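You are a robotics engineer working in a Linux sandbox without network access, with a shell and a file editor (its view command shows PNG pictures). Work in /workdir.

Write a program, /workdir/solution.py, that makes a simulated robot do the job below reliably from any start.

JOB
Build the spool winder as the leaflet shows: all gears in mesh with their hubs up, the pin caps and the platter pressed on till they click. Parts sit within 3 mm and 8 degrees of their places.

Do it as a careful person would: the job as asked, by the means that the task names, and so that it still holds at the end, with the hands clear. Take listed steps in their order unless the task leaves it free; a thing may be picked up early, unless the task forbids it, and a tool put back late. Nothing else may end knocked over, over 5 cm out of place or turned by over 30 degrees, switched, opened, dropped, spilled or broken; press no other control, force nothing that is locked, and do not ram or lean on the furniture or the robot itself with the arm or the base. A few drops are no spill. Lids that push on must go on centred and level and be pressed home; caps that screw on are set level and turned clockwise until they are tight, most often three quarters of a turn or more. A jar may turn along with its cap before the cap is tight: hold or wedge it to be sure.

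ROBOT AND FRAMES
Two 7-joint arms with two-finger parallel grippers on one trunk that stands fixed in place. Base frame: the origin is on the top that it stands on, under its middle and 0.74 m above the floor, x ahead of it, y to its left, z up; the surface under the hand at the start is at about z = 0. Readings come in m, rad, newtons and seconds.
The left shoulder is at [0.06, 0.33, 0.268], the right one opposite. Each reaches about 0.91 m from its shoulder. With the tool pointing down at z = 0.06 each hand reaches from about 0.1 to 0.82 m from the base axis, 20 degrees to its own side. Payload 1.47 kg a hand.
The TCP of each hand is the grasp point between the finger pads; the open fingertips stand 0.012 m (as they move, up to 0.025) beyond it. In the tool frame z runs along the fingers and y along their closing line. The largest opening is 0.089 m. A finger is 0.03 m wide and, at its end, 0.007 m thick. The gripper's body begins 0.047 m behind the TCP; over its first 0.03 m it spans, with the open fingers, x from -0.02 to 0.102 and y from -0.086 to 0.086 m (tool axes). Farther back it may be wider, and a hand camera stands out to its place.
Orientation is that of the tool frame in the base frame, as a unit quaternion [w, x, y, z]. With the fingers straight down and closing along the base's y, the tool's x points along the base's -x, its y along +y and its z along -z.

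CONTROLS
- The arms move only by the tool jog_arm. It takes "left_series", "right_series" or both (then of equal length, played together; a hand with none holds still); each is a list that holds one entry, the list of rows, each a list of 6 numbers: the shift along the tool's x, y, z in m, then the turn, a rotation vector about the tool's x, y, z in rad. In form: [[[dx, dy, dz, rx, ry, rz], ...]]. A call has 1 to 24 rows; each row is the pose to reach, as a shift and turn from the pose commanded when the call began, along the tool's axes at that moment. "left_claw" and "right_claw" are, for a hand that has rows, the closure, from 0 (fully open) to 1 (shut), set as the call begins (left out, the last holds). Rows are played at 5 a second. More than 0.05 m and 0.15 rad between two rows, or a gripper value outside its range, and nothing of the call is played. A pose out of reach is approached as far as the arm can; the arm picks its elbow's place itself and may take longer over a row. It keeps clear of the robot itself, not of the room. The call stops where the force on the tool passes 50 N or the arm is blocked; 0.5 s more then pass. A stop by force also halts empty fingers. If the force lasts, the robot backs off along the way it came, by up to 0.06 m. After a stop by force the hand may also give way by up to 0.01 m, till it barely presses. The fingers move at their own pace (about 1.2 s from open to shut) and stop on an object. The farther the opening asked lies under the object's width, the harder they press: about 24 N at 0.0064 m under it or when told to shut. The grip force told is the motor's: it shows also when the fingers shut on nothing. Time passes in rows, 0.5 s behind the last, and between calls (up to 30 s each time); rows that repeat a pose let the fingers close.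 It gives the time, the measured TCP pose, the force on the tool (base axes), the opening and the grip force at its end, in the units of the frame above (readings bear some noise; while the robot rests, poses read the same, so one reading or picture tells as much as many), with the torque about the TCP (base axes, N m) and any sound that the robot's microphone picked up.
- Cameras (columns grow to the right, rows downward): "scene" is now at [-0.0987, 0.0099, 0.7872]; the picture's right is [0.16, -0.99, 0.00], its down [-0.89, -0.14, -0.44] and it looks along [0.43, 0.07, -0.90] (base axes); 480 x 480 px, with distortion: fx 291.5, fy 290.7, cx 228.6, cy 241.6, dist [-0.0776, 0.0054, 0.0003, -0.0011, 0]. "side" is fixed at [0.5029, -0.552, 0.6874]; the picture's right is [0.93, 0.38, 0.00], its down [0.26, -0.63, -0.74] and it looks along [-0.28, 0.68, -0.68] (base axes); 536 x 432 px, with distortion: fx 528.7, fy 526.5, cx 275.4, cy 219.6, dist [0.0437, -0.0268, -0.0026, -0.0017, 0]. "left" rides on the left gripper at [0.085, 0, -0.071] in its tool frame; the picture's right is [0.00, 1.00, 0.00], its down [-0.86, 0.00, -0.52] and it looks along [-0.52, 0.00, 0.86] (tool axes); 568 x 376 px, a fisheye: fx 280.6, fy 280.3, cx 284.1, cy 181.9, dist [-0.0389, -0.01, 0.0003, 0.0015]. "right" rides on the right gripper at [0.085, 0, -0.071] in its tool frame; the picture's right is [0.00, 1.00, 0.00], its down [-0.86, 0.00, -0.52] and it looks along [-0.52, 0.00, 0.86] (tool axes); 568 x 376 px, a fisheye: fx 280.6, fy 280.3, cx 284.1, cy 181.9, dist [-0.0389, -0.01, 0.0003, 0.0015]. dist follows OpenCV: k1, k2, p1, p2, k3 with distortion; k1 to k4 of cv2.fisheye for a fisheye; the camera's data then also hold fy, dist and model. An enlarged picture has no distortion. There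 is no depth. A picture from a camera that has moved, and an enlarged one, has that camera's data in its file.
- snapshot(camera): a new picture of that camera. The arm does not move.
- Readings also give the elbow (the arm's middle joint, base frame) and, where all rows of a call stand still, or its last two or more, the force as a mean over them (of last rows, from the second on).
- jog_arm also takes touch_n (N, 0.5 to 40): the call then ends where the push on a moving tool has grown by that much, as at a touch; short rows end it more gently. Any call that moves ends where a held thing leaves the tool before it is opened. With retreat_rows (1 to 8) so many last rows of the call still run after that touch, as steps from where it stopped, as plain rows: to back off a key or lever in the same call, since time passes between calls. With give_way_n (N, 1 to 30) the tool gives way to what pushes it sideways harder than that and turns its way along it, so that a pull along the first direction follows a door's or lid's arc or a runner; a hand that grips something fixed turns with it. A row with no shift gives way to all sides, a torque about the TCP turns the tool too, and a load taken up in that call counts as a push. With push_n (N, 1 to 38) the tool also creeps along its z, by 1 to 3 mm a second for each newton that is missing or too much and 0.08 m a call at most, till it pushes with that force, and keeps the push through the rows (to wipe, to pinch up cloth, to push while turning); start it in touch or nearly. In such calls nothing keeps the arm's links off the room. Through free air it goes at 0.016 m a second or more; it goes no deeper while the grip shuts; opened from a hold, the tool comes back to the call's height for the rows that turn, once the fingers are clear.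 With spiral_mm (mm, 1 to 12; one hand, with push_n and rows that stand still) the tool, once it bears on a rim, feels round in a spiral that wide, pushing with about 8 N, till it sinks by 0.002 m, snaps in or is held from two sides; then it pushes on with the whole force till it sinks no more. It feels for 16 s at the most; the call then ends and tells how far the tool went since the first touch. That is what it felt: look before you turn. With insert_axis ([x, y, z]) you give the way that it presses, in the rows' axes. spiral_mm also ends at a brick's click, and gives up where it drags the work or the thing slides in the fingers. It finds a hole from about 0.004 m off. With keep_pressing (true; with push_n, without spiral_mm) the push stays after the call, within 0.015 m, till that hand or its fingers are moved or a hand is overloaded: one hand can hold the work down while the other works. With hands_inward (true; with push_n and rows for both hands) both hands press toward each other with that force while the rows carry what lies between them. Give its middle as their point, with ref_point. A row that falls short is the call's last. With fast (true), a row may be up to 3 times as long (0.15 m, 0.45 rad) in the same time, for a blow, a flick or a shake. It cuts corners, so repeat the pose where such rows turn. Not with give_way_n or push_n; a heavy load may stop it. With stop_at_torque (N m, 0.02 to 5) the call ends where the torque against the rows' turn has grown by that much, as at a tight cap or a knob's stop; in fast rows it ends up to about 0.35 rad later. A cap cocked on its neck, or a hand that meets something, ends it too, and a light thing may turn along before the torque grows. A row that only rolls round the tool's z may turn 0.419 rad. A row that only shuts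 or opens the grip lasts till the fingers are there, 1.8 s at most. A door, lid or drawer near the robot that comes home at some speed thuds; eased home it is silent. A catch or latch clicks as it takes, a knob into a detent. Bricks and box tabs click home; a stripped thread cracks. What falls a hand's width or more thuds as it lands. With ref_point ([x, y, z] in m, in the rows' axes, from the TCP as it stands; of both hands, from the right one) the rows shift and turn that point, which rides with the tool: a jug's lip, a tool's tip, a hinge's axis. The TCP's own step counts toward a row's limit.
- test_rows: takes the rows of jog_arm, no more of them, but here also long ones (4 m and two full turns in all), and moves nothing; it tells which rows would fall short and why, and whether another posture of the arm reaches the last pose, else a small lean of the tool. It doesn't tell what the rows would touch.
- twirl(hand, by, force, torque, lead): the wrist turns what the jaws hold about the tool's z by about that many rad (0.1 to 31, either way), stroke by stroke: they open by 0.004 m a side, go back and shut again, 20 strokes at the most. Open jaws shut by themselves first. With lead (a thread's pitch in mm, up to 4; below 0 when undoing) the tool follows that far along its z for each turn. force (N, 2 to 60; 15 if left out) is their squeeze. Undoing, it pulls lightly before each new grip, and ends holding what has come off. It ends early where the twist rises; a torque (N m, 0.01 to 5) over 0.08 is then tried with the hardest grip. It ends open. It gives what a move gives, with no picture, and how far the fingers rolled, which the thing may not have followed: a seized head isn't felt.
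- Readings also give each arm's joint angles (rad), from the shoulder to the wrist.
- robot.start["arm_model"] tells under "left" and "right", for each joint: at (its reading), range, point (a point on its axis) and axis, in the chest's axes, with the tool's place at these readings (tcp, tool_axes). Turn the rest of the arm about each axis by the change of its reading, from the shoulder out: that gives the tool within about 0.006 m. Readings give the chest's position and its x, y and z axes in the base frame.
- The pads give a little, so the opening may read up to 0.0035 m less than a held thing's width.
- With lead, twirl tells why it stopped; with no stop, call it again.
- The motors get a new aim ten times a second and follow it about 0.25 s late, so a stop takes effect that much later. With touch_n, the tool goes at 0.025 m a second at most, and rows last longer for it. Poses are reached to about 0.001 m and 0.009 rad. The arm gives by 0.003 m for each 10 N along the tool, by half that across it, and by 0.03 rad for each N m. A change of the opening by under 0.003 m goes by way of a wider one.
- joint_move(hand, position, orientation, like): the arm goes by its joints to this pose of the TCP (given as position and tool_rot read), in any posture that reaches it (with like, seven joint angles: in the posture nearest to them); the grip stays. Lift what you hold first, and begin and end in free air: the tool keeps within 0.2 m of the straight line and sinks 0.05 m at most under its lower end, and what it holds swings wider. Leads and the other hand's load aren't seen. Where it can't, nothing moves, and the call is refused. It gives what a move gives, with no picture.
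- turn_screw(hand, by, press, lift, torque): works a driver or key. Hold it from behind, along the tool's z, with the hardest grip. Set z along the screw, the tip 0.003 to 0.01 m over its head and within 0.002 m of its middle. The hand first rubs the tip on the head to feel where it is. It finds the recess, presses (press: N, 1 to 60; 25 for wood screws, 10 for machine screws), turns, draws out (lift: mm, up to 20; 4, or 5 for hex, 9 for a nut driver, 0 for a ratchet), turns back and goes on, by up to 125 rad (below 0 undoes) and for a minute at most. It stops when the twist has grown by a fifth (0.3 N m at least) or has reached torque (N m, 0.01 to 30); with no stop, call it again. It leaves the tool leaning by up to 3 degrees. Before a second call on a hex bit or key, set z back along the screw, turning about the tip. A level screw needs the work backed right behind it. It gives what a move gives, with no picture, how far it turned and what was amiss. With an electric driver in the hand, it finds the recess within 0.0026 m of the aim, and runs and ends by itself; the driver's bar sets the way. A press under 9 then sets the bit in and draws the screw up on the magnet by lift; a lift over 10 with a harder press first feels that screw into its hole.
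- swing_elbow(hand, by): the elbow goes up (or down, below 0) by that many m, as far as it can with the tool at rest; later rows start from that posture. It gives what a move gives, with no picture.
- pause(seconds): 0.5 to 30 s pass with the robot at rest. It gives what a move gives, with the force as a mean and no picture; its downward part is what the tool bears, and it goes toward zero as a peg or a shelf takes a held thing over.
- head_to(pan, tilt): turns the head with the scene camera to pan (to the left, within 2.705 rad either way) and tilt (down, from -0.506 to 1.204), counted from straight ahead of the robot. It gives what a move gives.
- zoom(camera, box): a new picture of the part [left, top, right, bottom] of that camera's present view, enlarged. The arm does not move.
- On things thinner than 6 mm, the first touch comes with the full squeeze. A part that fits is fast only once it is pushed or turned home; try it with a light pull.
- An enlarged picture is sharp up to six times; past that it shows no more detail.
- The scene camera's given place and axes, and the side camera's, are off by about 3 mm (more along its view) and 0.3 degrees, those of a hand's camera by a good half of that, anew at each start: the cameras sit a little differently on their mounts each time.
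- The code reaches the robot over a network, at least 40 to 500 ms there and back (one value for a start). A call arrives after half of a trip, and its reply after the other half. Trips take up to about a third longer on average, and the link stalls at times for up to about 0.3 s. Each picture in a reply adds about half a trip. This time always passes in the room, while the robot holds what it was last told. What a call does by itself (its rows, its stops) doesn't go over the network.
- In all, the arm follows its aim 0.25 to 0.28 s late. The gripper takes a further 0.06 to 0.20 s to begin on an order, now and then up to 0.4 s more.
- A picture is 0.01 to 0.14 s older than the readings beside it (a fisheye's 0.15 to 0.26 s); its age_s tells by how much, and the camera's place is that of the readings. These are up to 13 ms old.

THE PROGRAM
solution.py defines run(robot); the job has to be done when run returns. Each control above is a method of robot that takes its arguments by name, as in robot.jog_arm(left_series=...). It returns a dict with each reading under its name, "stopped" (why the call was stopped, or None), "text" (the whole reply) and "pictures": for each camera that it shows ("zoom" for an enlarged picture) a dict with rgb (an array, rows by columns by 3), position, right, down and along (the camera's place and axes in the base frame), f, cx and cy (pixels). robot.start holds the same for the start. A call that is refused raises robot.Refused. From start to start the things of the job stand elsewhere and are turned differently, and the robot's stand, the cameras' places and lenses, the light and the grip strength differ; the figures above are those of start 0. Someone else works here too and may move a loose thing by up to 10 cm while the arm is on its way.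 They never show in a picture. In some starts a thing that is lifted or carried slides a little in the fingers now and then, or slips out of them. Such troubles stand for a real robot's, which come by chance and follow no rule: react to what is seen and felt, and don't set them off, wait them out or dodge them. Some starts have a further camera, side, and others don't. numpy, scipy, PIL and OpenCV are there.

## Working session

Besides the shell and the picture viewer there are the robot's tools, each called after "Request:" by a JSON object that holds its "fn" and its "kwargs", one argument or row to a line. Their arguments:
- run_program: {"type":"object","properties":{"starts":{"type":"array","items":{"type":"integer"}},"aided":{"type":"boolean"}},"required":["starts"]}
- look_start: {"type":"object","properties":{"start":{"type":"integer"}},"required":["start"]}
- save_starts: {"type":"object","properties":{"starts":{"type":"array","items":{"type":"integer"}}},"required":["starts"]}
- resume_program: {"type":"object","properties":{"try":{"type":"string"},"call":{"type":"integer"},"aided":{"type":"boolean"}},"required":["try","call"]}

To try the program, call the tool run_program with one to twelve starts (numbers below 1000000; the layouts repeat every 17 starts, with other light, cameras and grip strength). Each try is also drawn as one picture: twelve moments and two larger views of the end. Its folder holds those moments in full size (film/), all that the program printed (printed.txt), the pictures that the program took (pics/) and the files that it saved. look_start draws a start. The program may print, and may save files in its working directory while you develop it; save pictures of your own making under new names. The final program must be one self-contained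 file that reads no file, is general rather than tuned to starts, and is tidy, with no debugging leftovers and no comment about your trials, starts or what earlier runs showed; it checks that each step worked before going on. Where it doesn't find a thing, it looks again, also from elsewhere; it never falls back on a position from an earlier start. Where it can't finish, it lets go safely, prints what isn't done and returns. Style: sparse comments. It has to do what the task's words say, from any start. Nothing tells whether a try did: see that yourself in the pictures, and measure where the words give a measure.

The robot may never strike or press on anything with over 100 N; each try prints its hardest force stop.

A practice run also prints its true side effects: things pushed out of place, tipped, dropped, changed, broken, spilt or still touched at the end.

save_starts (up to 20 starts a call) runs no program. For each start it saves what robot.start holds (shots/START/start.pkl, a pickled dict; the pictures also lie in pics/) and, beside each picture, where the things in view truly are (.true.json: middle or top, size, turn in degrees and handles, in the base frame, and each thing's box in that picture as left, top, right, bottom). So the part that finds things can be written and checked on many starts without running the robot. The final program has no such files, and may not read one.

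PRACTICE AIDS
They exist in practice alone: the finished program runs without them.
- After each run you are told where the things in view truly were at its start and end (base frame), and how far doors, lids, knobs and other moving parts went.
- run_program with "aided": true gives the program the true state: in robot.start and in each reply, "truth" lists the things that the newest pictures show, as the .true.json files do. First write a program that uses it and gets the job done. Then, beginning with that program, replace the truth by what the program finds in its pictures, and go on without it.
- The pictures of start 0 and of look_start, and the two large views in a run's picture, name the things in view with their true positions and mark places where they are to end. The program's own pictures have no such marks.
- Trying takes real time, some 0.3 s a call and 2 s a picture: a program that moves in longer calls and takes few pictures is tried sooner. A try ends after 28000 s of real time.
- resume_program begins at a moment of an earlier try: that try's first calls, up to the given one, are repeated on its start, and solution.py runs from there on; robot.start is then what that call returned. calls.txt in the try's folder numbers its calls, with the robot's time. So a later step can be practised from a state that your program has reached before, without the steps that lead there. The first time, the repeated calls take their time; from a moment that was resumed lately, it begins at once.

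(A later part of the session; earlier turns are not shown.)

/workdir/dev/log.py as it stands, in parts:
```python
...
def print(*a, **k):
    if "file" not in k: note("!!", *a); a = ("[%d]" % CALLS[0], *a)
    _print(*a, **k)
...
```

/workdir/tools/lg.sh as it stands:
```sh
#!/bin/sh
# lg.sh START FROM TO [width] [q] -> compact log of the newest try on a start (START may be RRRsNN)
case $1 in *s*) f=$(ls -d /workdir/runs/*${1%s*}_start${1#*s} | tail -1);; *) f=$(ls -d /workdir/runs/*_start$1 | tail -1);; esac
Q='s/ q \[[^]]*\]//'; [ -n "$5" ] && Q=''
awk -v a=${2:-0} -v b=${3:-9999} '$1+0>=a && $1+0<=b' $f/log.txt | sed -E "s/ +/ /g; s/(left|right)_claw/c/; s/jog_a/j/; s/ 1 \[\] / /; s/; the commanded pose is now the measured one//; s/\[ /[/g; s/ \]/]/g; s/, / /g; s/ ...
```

```bash
cd /workdir && for d in runs/032_*; do echo $d; grep "== ecc\|== shove" $d/log.txt | python3 -c "
import sys,re
o=''
for l in sys.stdin:
    if 'shove' in l: o+='\n  S'; continue
    a=re.findall(r'\[([^]]*)\]',l); f=lambda s:'%.1f,%.1f'%tuple(map(float,s.replace(',',' ').split()[:2]))
    o+=' %s(%s|%s)'%('h' if 'held' in l else 'UP',f(a[0]),f(a[1]) if '?' not in l else '?')
print(o)"; done
```

```text
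runs/032_start137
 UP(0.8,-0.4|0.3,-0.3)
  S UP(2.9,-1.6|3.3,-1.3) h(1.6,-0.7|1.3,-0.3) h(0.8,0.1|1.3,0.7) h(-0.3,0.1|-0.7,0.7) UP(-0.4,0.2|-0.7,0.7)
  S UP(0.5,3.0|0.3,3.7) h(2.2,0.2|2.3,0.7) h(1.5,-0.1|1.3,0.7) h(-0.1,0.2|0.3,0.7) UP(-0.2,0.4|-0.7,0.7)
  S UP(2.4,0.3|2.3,0.7) h(1.9,0.3|2.3,0.7) h(0.8,0.3|1.3,0.7) h(0.1,-0.1|0.3,0.7) UP(0.1,-0.1|0.3,0.7)
runs/032_start139
 UP(-0.1,-0.4|-0.3,-0.3)
  S UP(-3.0,1.2|-2.3,0.7) h(-2.8,1.4|-2.3,0.7) h(-0.8,0.3|-0.3,-0.3) h(-0.2,0.5|-0.3,-0.3) UP(-0.2,0.5|-0.3,-0.3)
  S UP(-0.9,-2.8|-0.3,-3.3) h(0.2,-1.9|0.7,-2.3) h(0.1,-0.8|0.7,-1.3) h(-0.0,0.2|0.7,-0.3) UP(0.1,0.2|0.7,-0.3)
  S UP(-2.4,-0.3|-2.3,-0.3) h(-2.1,0.1|-2.3,-0.3) h(0.0,-0.6|0.7,-1.3) h(-0.3,0.5|-0.3,-0.3) UP(-0.3,0.7|-0.3,0.7)
runs/032_start141
 UP(0.8,0.3|1.3,-0.3)
  S UP(-1.5,-2.9|-0.7,-3.0) h(-0.1,-1.0|0.3,-1.0) h(-0.7,-0.1|-0.7,-1.0) h(0.1,0.5|0.3,0.0) UP(0.2,0.4|0.3,0.0)
  S UP(3.0,0.4|3.3,0.0) h(2.1,-0.3|2.3,-1.0) h(0.7,-0.2|1.3,-1.0) h(0.8,-0.2|1.3,-1.0) h(-0.7,-0.0|-0.7,-1.0) h(-0.7,0.0|-0.7,-1.0) UP(0.8,-0.3|1.3,-1.0)
  S UP(0.2,-2.0|0.3,-2.0) h(0.6,-1.5|1.3,-2.0) h(0.1,-0.6|0.3,-1.0) h(-0.5,0.1|0.3,0.0) UP(-0.5,0.2|0.3,0.0)
runs/032_start144
 UP(0.2,0.5|0.0,1.0)
  S UP(-3.5,0.4|-4.0,0.7) h(-1.3,-0.2|-2.0,-0.3) h(-0.3,0.3|-1.0,0.7) UP(-0.5,0.4|-1.0,0.7)
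  S UP(1.1,-3.3|1.0,-3.3) h(-0.6,-2.5|-1.0,-2.3) h(-1.1,-1.7|-2.0,-1.3) h(0.5,-0.4|0.0,-0.3) h(-0.2,0.4|-1.0,0.7) UP(-0.2,0.5|-1.0,0.7)
  S UP(-2.3,-1.4|-3.0,-1.3) h(-2.3,-1.4|-3.0,-1.3) h(-1.6,-0.7|-2.0,-0.3) h(-0.1,-0.9|0.0,-0.3) h(1.1,-0.3|1.0,-0.3) h(-1.8,-0.5|-2.0,-0.3) UP(0.2,0.8|0.0,0.7)
runs/032_start151
 UP(-0.2,-0.5|0.3,-0.7)
  S UP(-3.4,-0.2|-3.7,-0.7) h(-0.3,-1.1|-0.7,-0.7) h(0.3,-0.6|0.3,-0.7) h(0.5,0.3|0.3,0.3) UP(0.4,0.5|0.3,0.3)
  S UP(2.4,-2.3|2.3,-2.7) h(1.6,-2.4|1.3,-2.7) h(0.2,-0.7|0.3,-0.7) h(-0.1,0.4|0.3,0.3) UP(-0.1,0.3|0.3,0.3)
  S UP(-1.1,-2.4|-0.7,-2.7) h(1.2,-2.8|1.3,-2.7) h(0.7,-1.0|0.3,-0.7) h(0.4,-0.1|0.3,0.3) UP(0.4,0.1|0.3,0.3)
runs/032_start160
 UP(-0.1,-2.0|0.0,-1.7) h(-1.9,-0.9|-2.0,-0.7) h(-0.7,0.1|0.0,0.3) h(-0.5,-0.8|0.0,-0.7) h(0.3,0.7|1.0,0.3) h(0.3,0.6|1.0,0.3) UP(-0.6,0.4|0.0,0.3)
  S UP(-2.5,2.0|-2.0,2.3) h(-2.1,1.1|-2.0,1.3) h(-0.8,0.7|-1.0,1.3) h(0.1,0.2|0.0,0.3) UP(0.1,0.2|0.0,0.3)
  S UP(-1.1,-3.5|-1.0,-2.7) h(-2.7,-0.0|-2.0,0.3) h(-0.6,0.4|0.0,0.3) h(-0.4,-0.7|0.0,-0.7) h(0.7,-0.3|1.0,-0.7) h(-0.3,-0.7|0.0,-0.7) UP(-0.2,-1.0|0.0,-0.7)
  S UP(-2.4,-0.6|-2.0,-0.7) h(-2.7,-0.1|-2.0,0.3) h(-1.6,0.5|-1.0,0.3) h(-0.6,0.1|0.0,0.3) UP(-0.3,0.0|0.0,0.3)
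```

```bash
cd /workdir && tools/lg.sh 32s141 205 290 170 | grep -v " joint \|fit [ps]" | awk '!s[$0]++' | grep "grasp\|short\|!!\|approach\|fit base.* 0.0 y\|touch_n: 6" | sed -E 's/ F \[.*//; s/\{touch_n: 6\}//' | cut -c1-150 | head -70
```

```text
 210 284 grasp (-0.4 0.9 34.7 y-109.1 t179.7) [385.09 104.19 9.5] TRUE [384. 106. 10.] y151.0 t0 z0.0
 211 286 == approach left load 6.4 (383.0 353.4 88.7 y137.2 t179.7) [0.06 -0.43 0.01 2.64 0. 0.94 -2.32]
 213 290 grasp (-0.4 1.2 34.7 y-109.9 t179.6) [383.61 354.28 144.9] TRUE [385. 351. 145.] y-26.0 t0 z0.136
 214 290 fit base (397.1 333.5 0.0 y-171.9 t0.0) q0.62
 216 294 grasp (-0.2 1.0 34.7 y-106.7 t179.4) [378.8 356.64 96.41] TRUE [380. 354. 97.] y-27.0 t1 z0.087
 217 294 fit base (396.6 333.4 0.0 y-171.9 t0.0) q0.74
 219 299 j l 19 [0.35 0.05 36.]  -> [377.3 356.2 108.1]
 220 300 j l 12 [0.59 0.23 22.4]  -> [377.7 356.1 108.1]
 220 300 short 19.4 [0.64 -0.44]
 222 302 grasp (-0.5 1.2 34.7 y-106.7 t179.5) [378.24 356.2 95.7] TRUE [379. 354. 96.] y-24.0 t0 z0.086
 223 302 fit base (397.3 332.5 0.0 y-172.0 t0.0) q0.75
 225 307 j l 19 [0.29 0.14 36.]  -> [377.5 356.2 108.1]
 226 308 j l 12 [-0.13 -0.22 22.4]  -> [377.5 355.9 108.1]
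 226 308 short 19.4 [-0.09 0.1]
 228 310 grasp (-0.5 1.3 34.7 y-106.8 t179.5) [378.28 356.23 96.3] TRUE [379. 354. 97.] y-24.0 t0 z0.087
 229 310 fit base (397.2 332.6 0.0 y-171.9 t0.0) q0.71
 231 315 j l 19 [0.26 0.21 36.]  -> [377.6 355.8 108.2]
 232 316 j l 12 [0.34 0.05 22.5]  -> [377.1 356. 108.2]
 232 316 short 19.5 [-0.29 0.14]
 233 318 !! planet gear: the planet gear did not go on
 235 320 == approach left load 6.3 (377.4 355.9 88.7 y139.1 t179.5) [0.06 -0.45 0.03 2.65 0. 0.94 -2.34]
 237 321 grasp (-0.6 1.1 34.7 y-106.7 t179.6) [378.92 356.79 145.2] TRUE [380. 355. 146.] y-24.0 t1 z0.136
 238 321 fit base (397.4 332.3 0.0 y-172.3 t0.0) q0.60
 240 325 grasp (-0.4 1.3 34.7 y-106.8 t179.5) [378.71 356.45 96.8] TRUE [380. 354. 98.] y-22.0 t0 z0.088
 241 325 fit base (396.1 333.1 0.0 y-172.1 t0.0) q0.66
 243 330 j l 19 [0.23 0.21 36.]  -> [377.2 355.9 108.3]
 244 331 j l 12 [0.93 0. 22.59]  -> [377.4 355.7 108.3]
 244 331 short 19.6 [0.91 -0.67]
 246 332 grasp (-0.5 1.3 34.7 y-106.9 t179.5) [377.54 356.65 95.9] TRUE [379. 354. 97.] y-25.0 t0 z0.087
 247 332 fit base (396.3 333.7 0.0 y-171.9 t0.0) q0.74
 249 338 j l 19 [0.21 0.19 36.]  -> [377. 357.2 108.]
 250 339 j l 12 [0.48 -0.36 22.29]  -> [376.7 357.5 108.2]
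 250 339 short 19.5 [0.2 0.49]
 252 340 grasp (-0.5 1.2 34.7 y-106.8 t179.5) [376.93 357.11 96.2] TRUE [378. 355. 97.] y-24.0 t1 z0.087
 253 340 fit base (396.2 333.4 0.0 y-171.6 t0.0) q0.72
 255 346 j l 19 [0.22 0.21 36.]  -> [375.4 357.1 108.3]
 256 347 j l 12 [-1. 0.52 22.59]  -> [375.3 356.8 108.3]
 256 347 short 19.6 [-1.08 0.15]
 257 348 !! planet gear: the planet gear did not go on
 259 351 == approach left load 1.4 (354.9 78.7 34.7 y43.2 t179.5) [-0.74 -0.19 0.04 2.42 0. 0.92 -1.46]
 265 364 == approach left 0.2 (355.0 137.5 250.0 y90.0 t180.0) [-0.58 -0.43 -0. 2.31 0. 1.26 -2.15]
 268 366 == approach left 6.3 (354.1 80.9 34.9 y29.1 t180.0) [-0.7 -0.21 0. 2.44 0. 0.91 -1.21]
 275 378 grasp (0.2 0.9 35.3 y29.4 t179.7) [355.88 76.13 9.5] TRUE [354. 76. 10.] y-120.0 t0 z0.0
 276 382 == approach left load 6.0 (378.3 357.4 89.3 y-54.4 t179.7) [0.1 -0.45 -0.02 2.64 -0. 0.95 1.03]
 278 385 grasp (0.0 1.2 35.3 y29.2 t179.6) [377.32 356.49 144.1] TRUE [377. 359. 144.] y157.0 t1 z0.134
 279 385 fit base (398.5 327.6 0.0 y-171.4 t0.0) q0.71
 281 389 grasp (0.1 1.2 35.3 y29.0 t179.6) [379.07 349.87 95.69] TRUE [379. 352. 96.] y159.0 t1 z0.086
 282 389 fit base (398.9 327.4 0.0 y-171.4 t0.0) q0.77
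 284 396 j l 19 [0.2 0.18 36.]  -> [381.2 351.3 89.2]
 284 396 short -0.1 [0.24 -0.1]
 288 400 fit base (398.7 327.3 0.0 y-171.4 t0.0) q0.75
 288 400 == approach left 7.5 (281.5 148.1 27.1 y-105.0 t180.0) [-0.69 -0.58 0. 2.74 0. 0.99 1.15]
```

```bash
cd /workdir && wc -l src/*.py && cat src/70_job.py
```

```text
  108 src/00_head.py
  188 src/10_shapes.py
  187 src/20_fit.py
  163 src/30_kin.py
  116 src/40_arm.py
  109 src/45_find.py
  156 src/50_bench.py
  200 src/60_survey.py
  191 src/65_handle.py
  243 src/70_job.py
 1661 total
# ---------------------------------------------------------------- the job

Step = namedtuple("Step", "shape seats entry")  # entry: the height at which the part meets what guides it
STEPS = [Step(SUN, [Z * DECK], SHAFT_TOP), Step(BUSH, PINS + Z * DECK, PIN_TOP), Step(PLANET, PINS + Z * DECK, PIN_TOP),
         Step(CAP, PINS + Z * 75 * MM, PIN_TOP), Step(RING, [Z * DECK], 87 * MM), Step(PLATTER, [Z * 82 * MM], 88 * MM)]
HOME = 3 * MM  # how near to its seat a part counts as on


def lower(arm, goal):
    """Feels down to a pose, over the bump of a bevel; returns how far short of it the tool stays."""
    for _ in range(3):
        before = arm.pose[2, 3]
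        arm.jog(shift(-Z * 3 * MM) @ goal, step=2 * MM, touch_n=6)
        if arm.pose[2, 3] < goal[2, 3] + 1.5 * MM or arm.pose[2, 3] > before - MM:
            break
    return arm.pose[2, 3] - goal[2, 3]


def feel_height(arm, rim):
    """A load that has come to stand on a rim tells how far along the camera's line of sight it is."""
    load = arm.pose @ arm.grasp
    if abs(rim - load[2, 3]) < 3.5 * MM:
        arm.grasp = inverse(arm.pose) @ onto(rim, arm.load.shape, load, origin(arm.camera.pose))


def push_home(arm):
    for force in (8, 12, 18):
        if not arm.link.clicked:
            arm.jog(rest=6, push_n=force)
    return arm.link.clicked


def insert(arm, place):
    """Lowers the load onto its seat, twisting a gear whose teeth meet others; tells whether it got there."""
    shape, goal = arm.load.shape, place @ inverse(arm.grasp)
    short = lower(arm, goal)
    for twist in np.array([0.25, -0.25, 0.5]) * shape.pitch if shape in (PLANET, RING) else ():
        if HOME < short < 13 * MM:
            turned = turn_about(origin(place), Z * twist) @ goal
            arm.move(shift(Z * (short + 4 * MM)) @ goal, step=2 * MM)
            arm.move(shift(Z * (short + 4 * MM)) @ turned)
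            short = lower(arm, turned)
    if shape is CAP:
        return arm.link.clicked or short < HOME and push_home(arm)
    return short < HOME or shape is PLATTER and arm.link.clicked


def press(arm, part):
    opening = part.shape.radius / 5
    top = downward(apply(part.pose, Z * (part.shape.height + fingertip(opening))), yaw_of(arm.aim))
    arm.move(shift(Z * 0.012) @ top, step=8 * MM)
    arm.jog(opening=opening)
    lower(arm, top)
    push_home(arm)
    arm.move(shift(Z * 0.02) @ top, step=4 * MM)


class Builder(Handler):
    def build(self):
        setbacks = 0
        while (step := self.next_step()) and setbacks < 12:
            try:
                self.advance(step)
                setbacks, self.whim, self.snags = 0, 0, []
            except Trouble as trouble:
                print(f"{step.shape.name}: {trouble}")
                kind = type(trouble)
                if kind in (Refusal, Bump) and self.latest:
                    self.snags.append(self.latest)
                self.whim, setbacks = setbacks, setbacks + (3 if kind is Missing else 1)
                self.back_off(keep=setbacks % 2)
                if (kind is Missing or kind is Blocked and setbacks % 2 == 0) and self.base_known and not self.holder():
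                    with suppress(Trouble):
                        self.drag_base()
                    self.back_off(keep=False)
        if not step:
            self.centre()

    def advance(self, step):
        if not self.room:
            self.see_room()
        for _ in range(6):
            if {BASE, step.shape} & set(self.missing()):
                self.survey()
            if not self.base_known:
                raise Missing("the base was not found")
            fallen = next((part for part in self.loose if not part.stands()), None)
            if self.holder() or not fallen:
                return self.mount(self.holder() or self.fetch(step), step)
            place = nearest(self.places(step), fallen.pose)
            miss = inverse(place) @ fallen.pose
            if fallen.shape is step.shape and norm(origin(miss)) < 6 * MM and norm(rotvec_of(miss)) < 0.14:
                stance = self.easiest(grips(step.shape, place), step.shape.grip_width + SLACK, fallen)
                self.approach(stance)
                self.see_part(stance.arm, fallen, 6 * MM)
                self.loose.remove(fallen)
                return self.finish(stance.arm, fallen, inverse(self.base.pose) @ place)
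            self.recover(fallen)
        raise Trouble("a fallen part would not stand up")

    def back_off(self, keep):
        """Lifts the hands clear. A part that may be caught behind the pads is let out on the mat."""
        for arm in self.arms * 2:
            with suppress(Trouble):
                if arm.load and not arm.grip and (arm.stopped or arm.pose[2, 3] < 0.13 or not arm.load.shape.is_small):
                    self.fall = arm.pose
                    let_go(arm, arm.load.shape.grip_width)
                rise(arm)
                if arm.load and not (keep and arm.grip and tilt_of(arm.grasp) > 3):
                    self.fall = self.set_down(arm, self.arms).pose

    def holder(self):
        return next((arm for arm in self.arms if arm.load), None)

    def free_seats(self, step):
        taken = [origin(part.pose) for part in self.fitted if part.shape is step.shape]
        return [seat for seat in step.seats if all(norm(seat - point) > 0.02 for point in taken)]

    def next_step(self):
        return next((step for step in STEPS if self.free_seats(step)), None)

    def seat_yaws(self, shape):
        """The turns, in the base's frame, at which a part meshes, or has its windows over the caps."""
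        def phase(kind):
            return np.angle(sum(np.exp(12j * yaw_of(part.pose)) for part in self.fitted if part.shape is kind)) / 12

        first = {PLANET: -phase(SUN), RING: phase(PLANET) / 3}.get(shape, 0) + shape.pitch / 2
        return first + np.arange(0, 6.28, shape.pitch) if shape.pitch else YAWS

    def places(self, step):
        ways = product(self.free_seats(step), self.seat_yaws(step.shape))
        return [self.base.pose @ upright(seat, yaw) for seat, yaw in ways]

    def fetch(self, step):
        """Gets a part into a hand that can mount it, by way of a better spot if need be; returns that arm."""
        shape = step.shape
        goals = [grip for seat in self.free_seats(step) for grip in grips(shape, self.base.pose @ shift(seat))]
        mounting = {arm: self.stance(arm, goals, shape.grip_width + SLACK).cost for arm in self.arms}
        mounter = min(mounting, key=mounting.get)
        cost, part, stance = self.best_pick(shape, mounting)
        if cost > mounting[mounter] + AWKWARD:
            detour = self.any_grip(part)
            if detour.cost + mounting[mounter] + AWKWARD / 2 < cost:
                self.loose.append(self.set_down(self.pick(part, detour), [mounter]))
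                cost, part, stance = self.best_pick(shape, mounting)
        return self.pick(part, stance._replace(cost=cost, width=shape.grip_width))

    def best_pick(self, shape, surcharges):
        options = []
        for part, (arm, surcharge) in product(self.loose, surcharges.items()):
            if part.shape is shape:
                stance = self.stance(arm, grips(shape, part.pose), shape.grip_width + ROOMY, part)
                options.append((stance.cost + surcharge, part, stance))
        if not options:
            raise Missing(f"no {shape.name} was found")
        return min(options, key=lambda option: option[0])

    def mount(self, arm, step):
        stance = self.stance(arm, [place @ inverse(arm.grasp) for place in self.places(step)], arm.grip + SLACK)
        self.approach(stance)
        place = self.line_up(arm, step, stance.goal @ arm.grasp, ROUGH)
        for _ in range(3):
            place = self.line_up(arm, step, place, 3 * MM)
            if insert(arm, place):
                let_go(arm, arm.grip)
                return self.finish(arm, Part(step.shape, place), inverse(self.base.pose) @ place)
            feel_height(arm, step.entry)
            arm.move(shift(Z * (step.entry + 6 * MM - (arm.pose @ arm.grasp)[2, 3])) @ arm.aim, step=4 * MM)
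        raise Trouble(f"the {step.shape.name} did not go on")

    def line_up(self, arm, step, place, span):
        """Holds the load just over its place as the pictures now show both; returns that place."""
        self.see_load(arm)
        self.see_base(arm, span)
        place = nearest(self.places(step), place)
        if step.shape is PLATTER:
            place[:2, 3] = apply(self.base.pose, origin(self.fitted[-1].pose) / 2)[:2]
        arm.move(shift(Z * (step.entry + 6 * MM - place[2, 3])) @ place @ inverse(arm.grasp), step=8 * MM, rest=1)
        return place

    def finish(self, arm, part, seat):
        """Counts a part as fitted if it has clicked where it must, and else if it shows on its seat."""
        shape, snaps = part.shape, part.shape in (CAP, PLATTER)
        if snaps and not self.link.clicked:
            press(arm, part)
        rise(arm)
        if snaps and not self.link.clicked:
            self.loose.append(part)
            self.pick(part, self.any_grip(part))
            raise Trouble(f"the {shape.name} did not click")
        self.fitted.append(Part(shape, seat))
        view = self.see_base(arm, 4 * MM)
        pose, quality = locate(view, shape, self.base.pose @ seat, shape.radius / 20, shape.pitch / 4, HOME)
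        if not snaps and (quality < 0.5 * SURE[shape] or abs(pose[2, 3] - seat[2, 3]) > HOME):
            self.fall = self.base.pose @ self.fitted.pop().pose
            raise Trouble(f"the {shape.name} is not home")
        if shape is RING:
            self.fitted[-1].pose = inverse(self.base.pose) @ locate(view, shape, self.base.pose @ seat, 2 * MM)[0]

    def eccentricity(self, arm):
        """How far the platter is off the middle of the deck and of the caps that show through its windows."""
        view = self.look(arm.camera, apply(self.base.pose, Z * DECK), 0.1)
        platter = locate(view, PLATTER, self.base.pose @ self.fitted[-1].pose, 4 * MM)[0]
        deck = locate(view, self.assembly([CAP]), self.base.pose, 4 * MM, 0.01)[0]
        return origin(platter - deck) * (1, 1, 0)

    def centre(self):
        """Ring and platter have some play in the mesh: if they are off the middle, they are slid back by the hub."""
        for _ in range(3):
            diagonal = self.base.pose @ upright(STEPS[-1].seats[0], np.pi / 4)
            goals = [diagonal @ grip for grip in grips(PLATTER, np.eye(4))[::6]]
            stance = self.easiest(goals, PLATTER.grip_width + ROOMY)
            arm, planned = stance.arm, self.base.pose
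            self.approach(stance)
            self.see_base(arm, 8 * MM)
            if norm(self.eccentricity(arm)) < HOME / 2:
                return
            arm.move(self.base.pose @ inverse(planned) @ stance.goal, step=5 * MM, opening=stance.opening, touch_n=5)
            try:
                arm.jog(opening=0, rest=1)
                for _ in range(5):
                    off = self.eccentricity(arm)
                    if norm(off) < HOME / 5:
                        break
                    arm.jog(shift(-0.7 * off) @ arm.aim, step=0.5 * MM, rest=2)
            finally:
                let_go(arm, PLATTER.grip_width)
            rise(arm)
        raise Trouble("the platter may still be off the middle")


def run(robot):
    builder = Builder(Link(robot))
    try:
        builder.build()
    except Exception as error:
        print(f"stopped by {error!r}")
    builder.back_off(keep=False)
    with suppress(Trouble):
        builder.stand_back()
    for step in STEPS:
        if left := len(builder.free_seats(step)):
            print(f"not done: {left} x {step.shape.name}")
```

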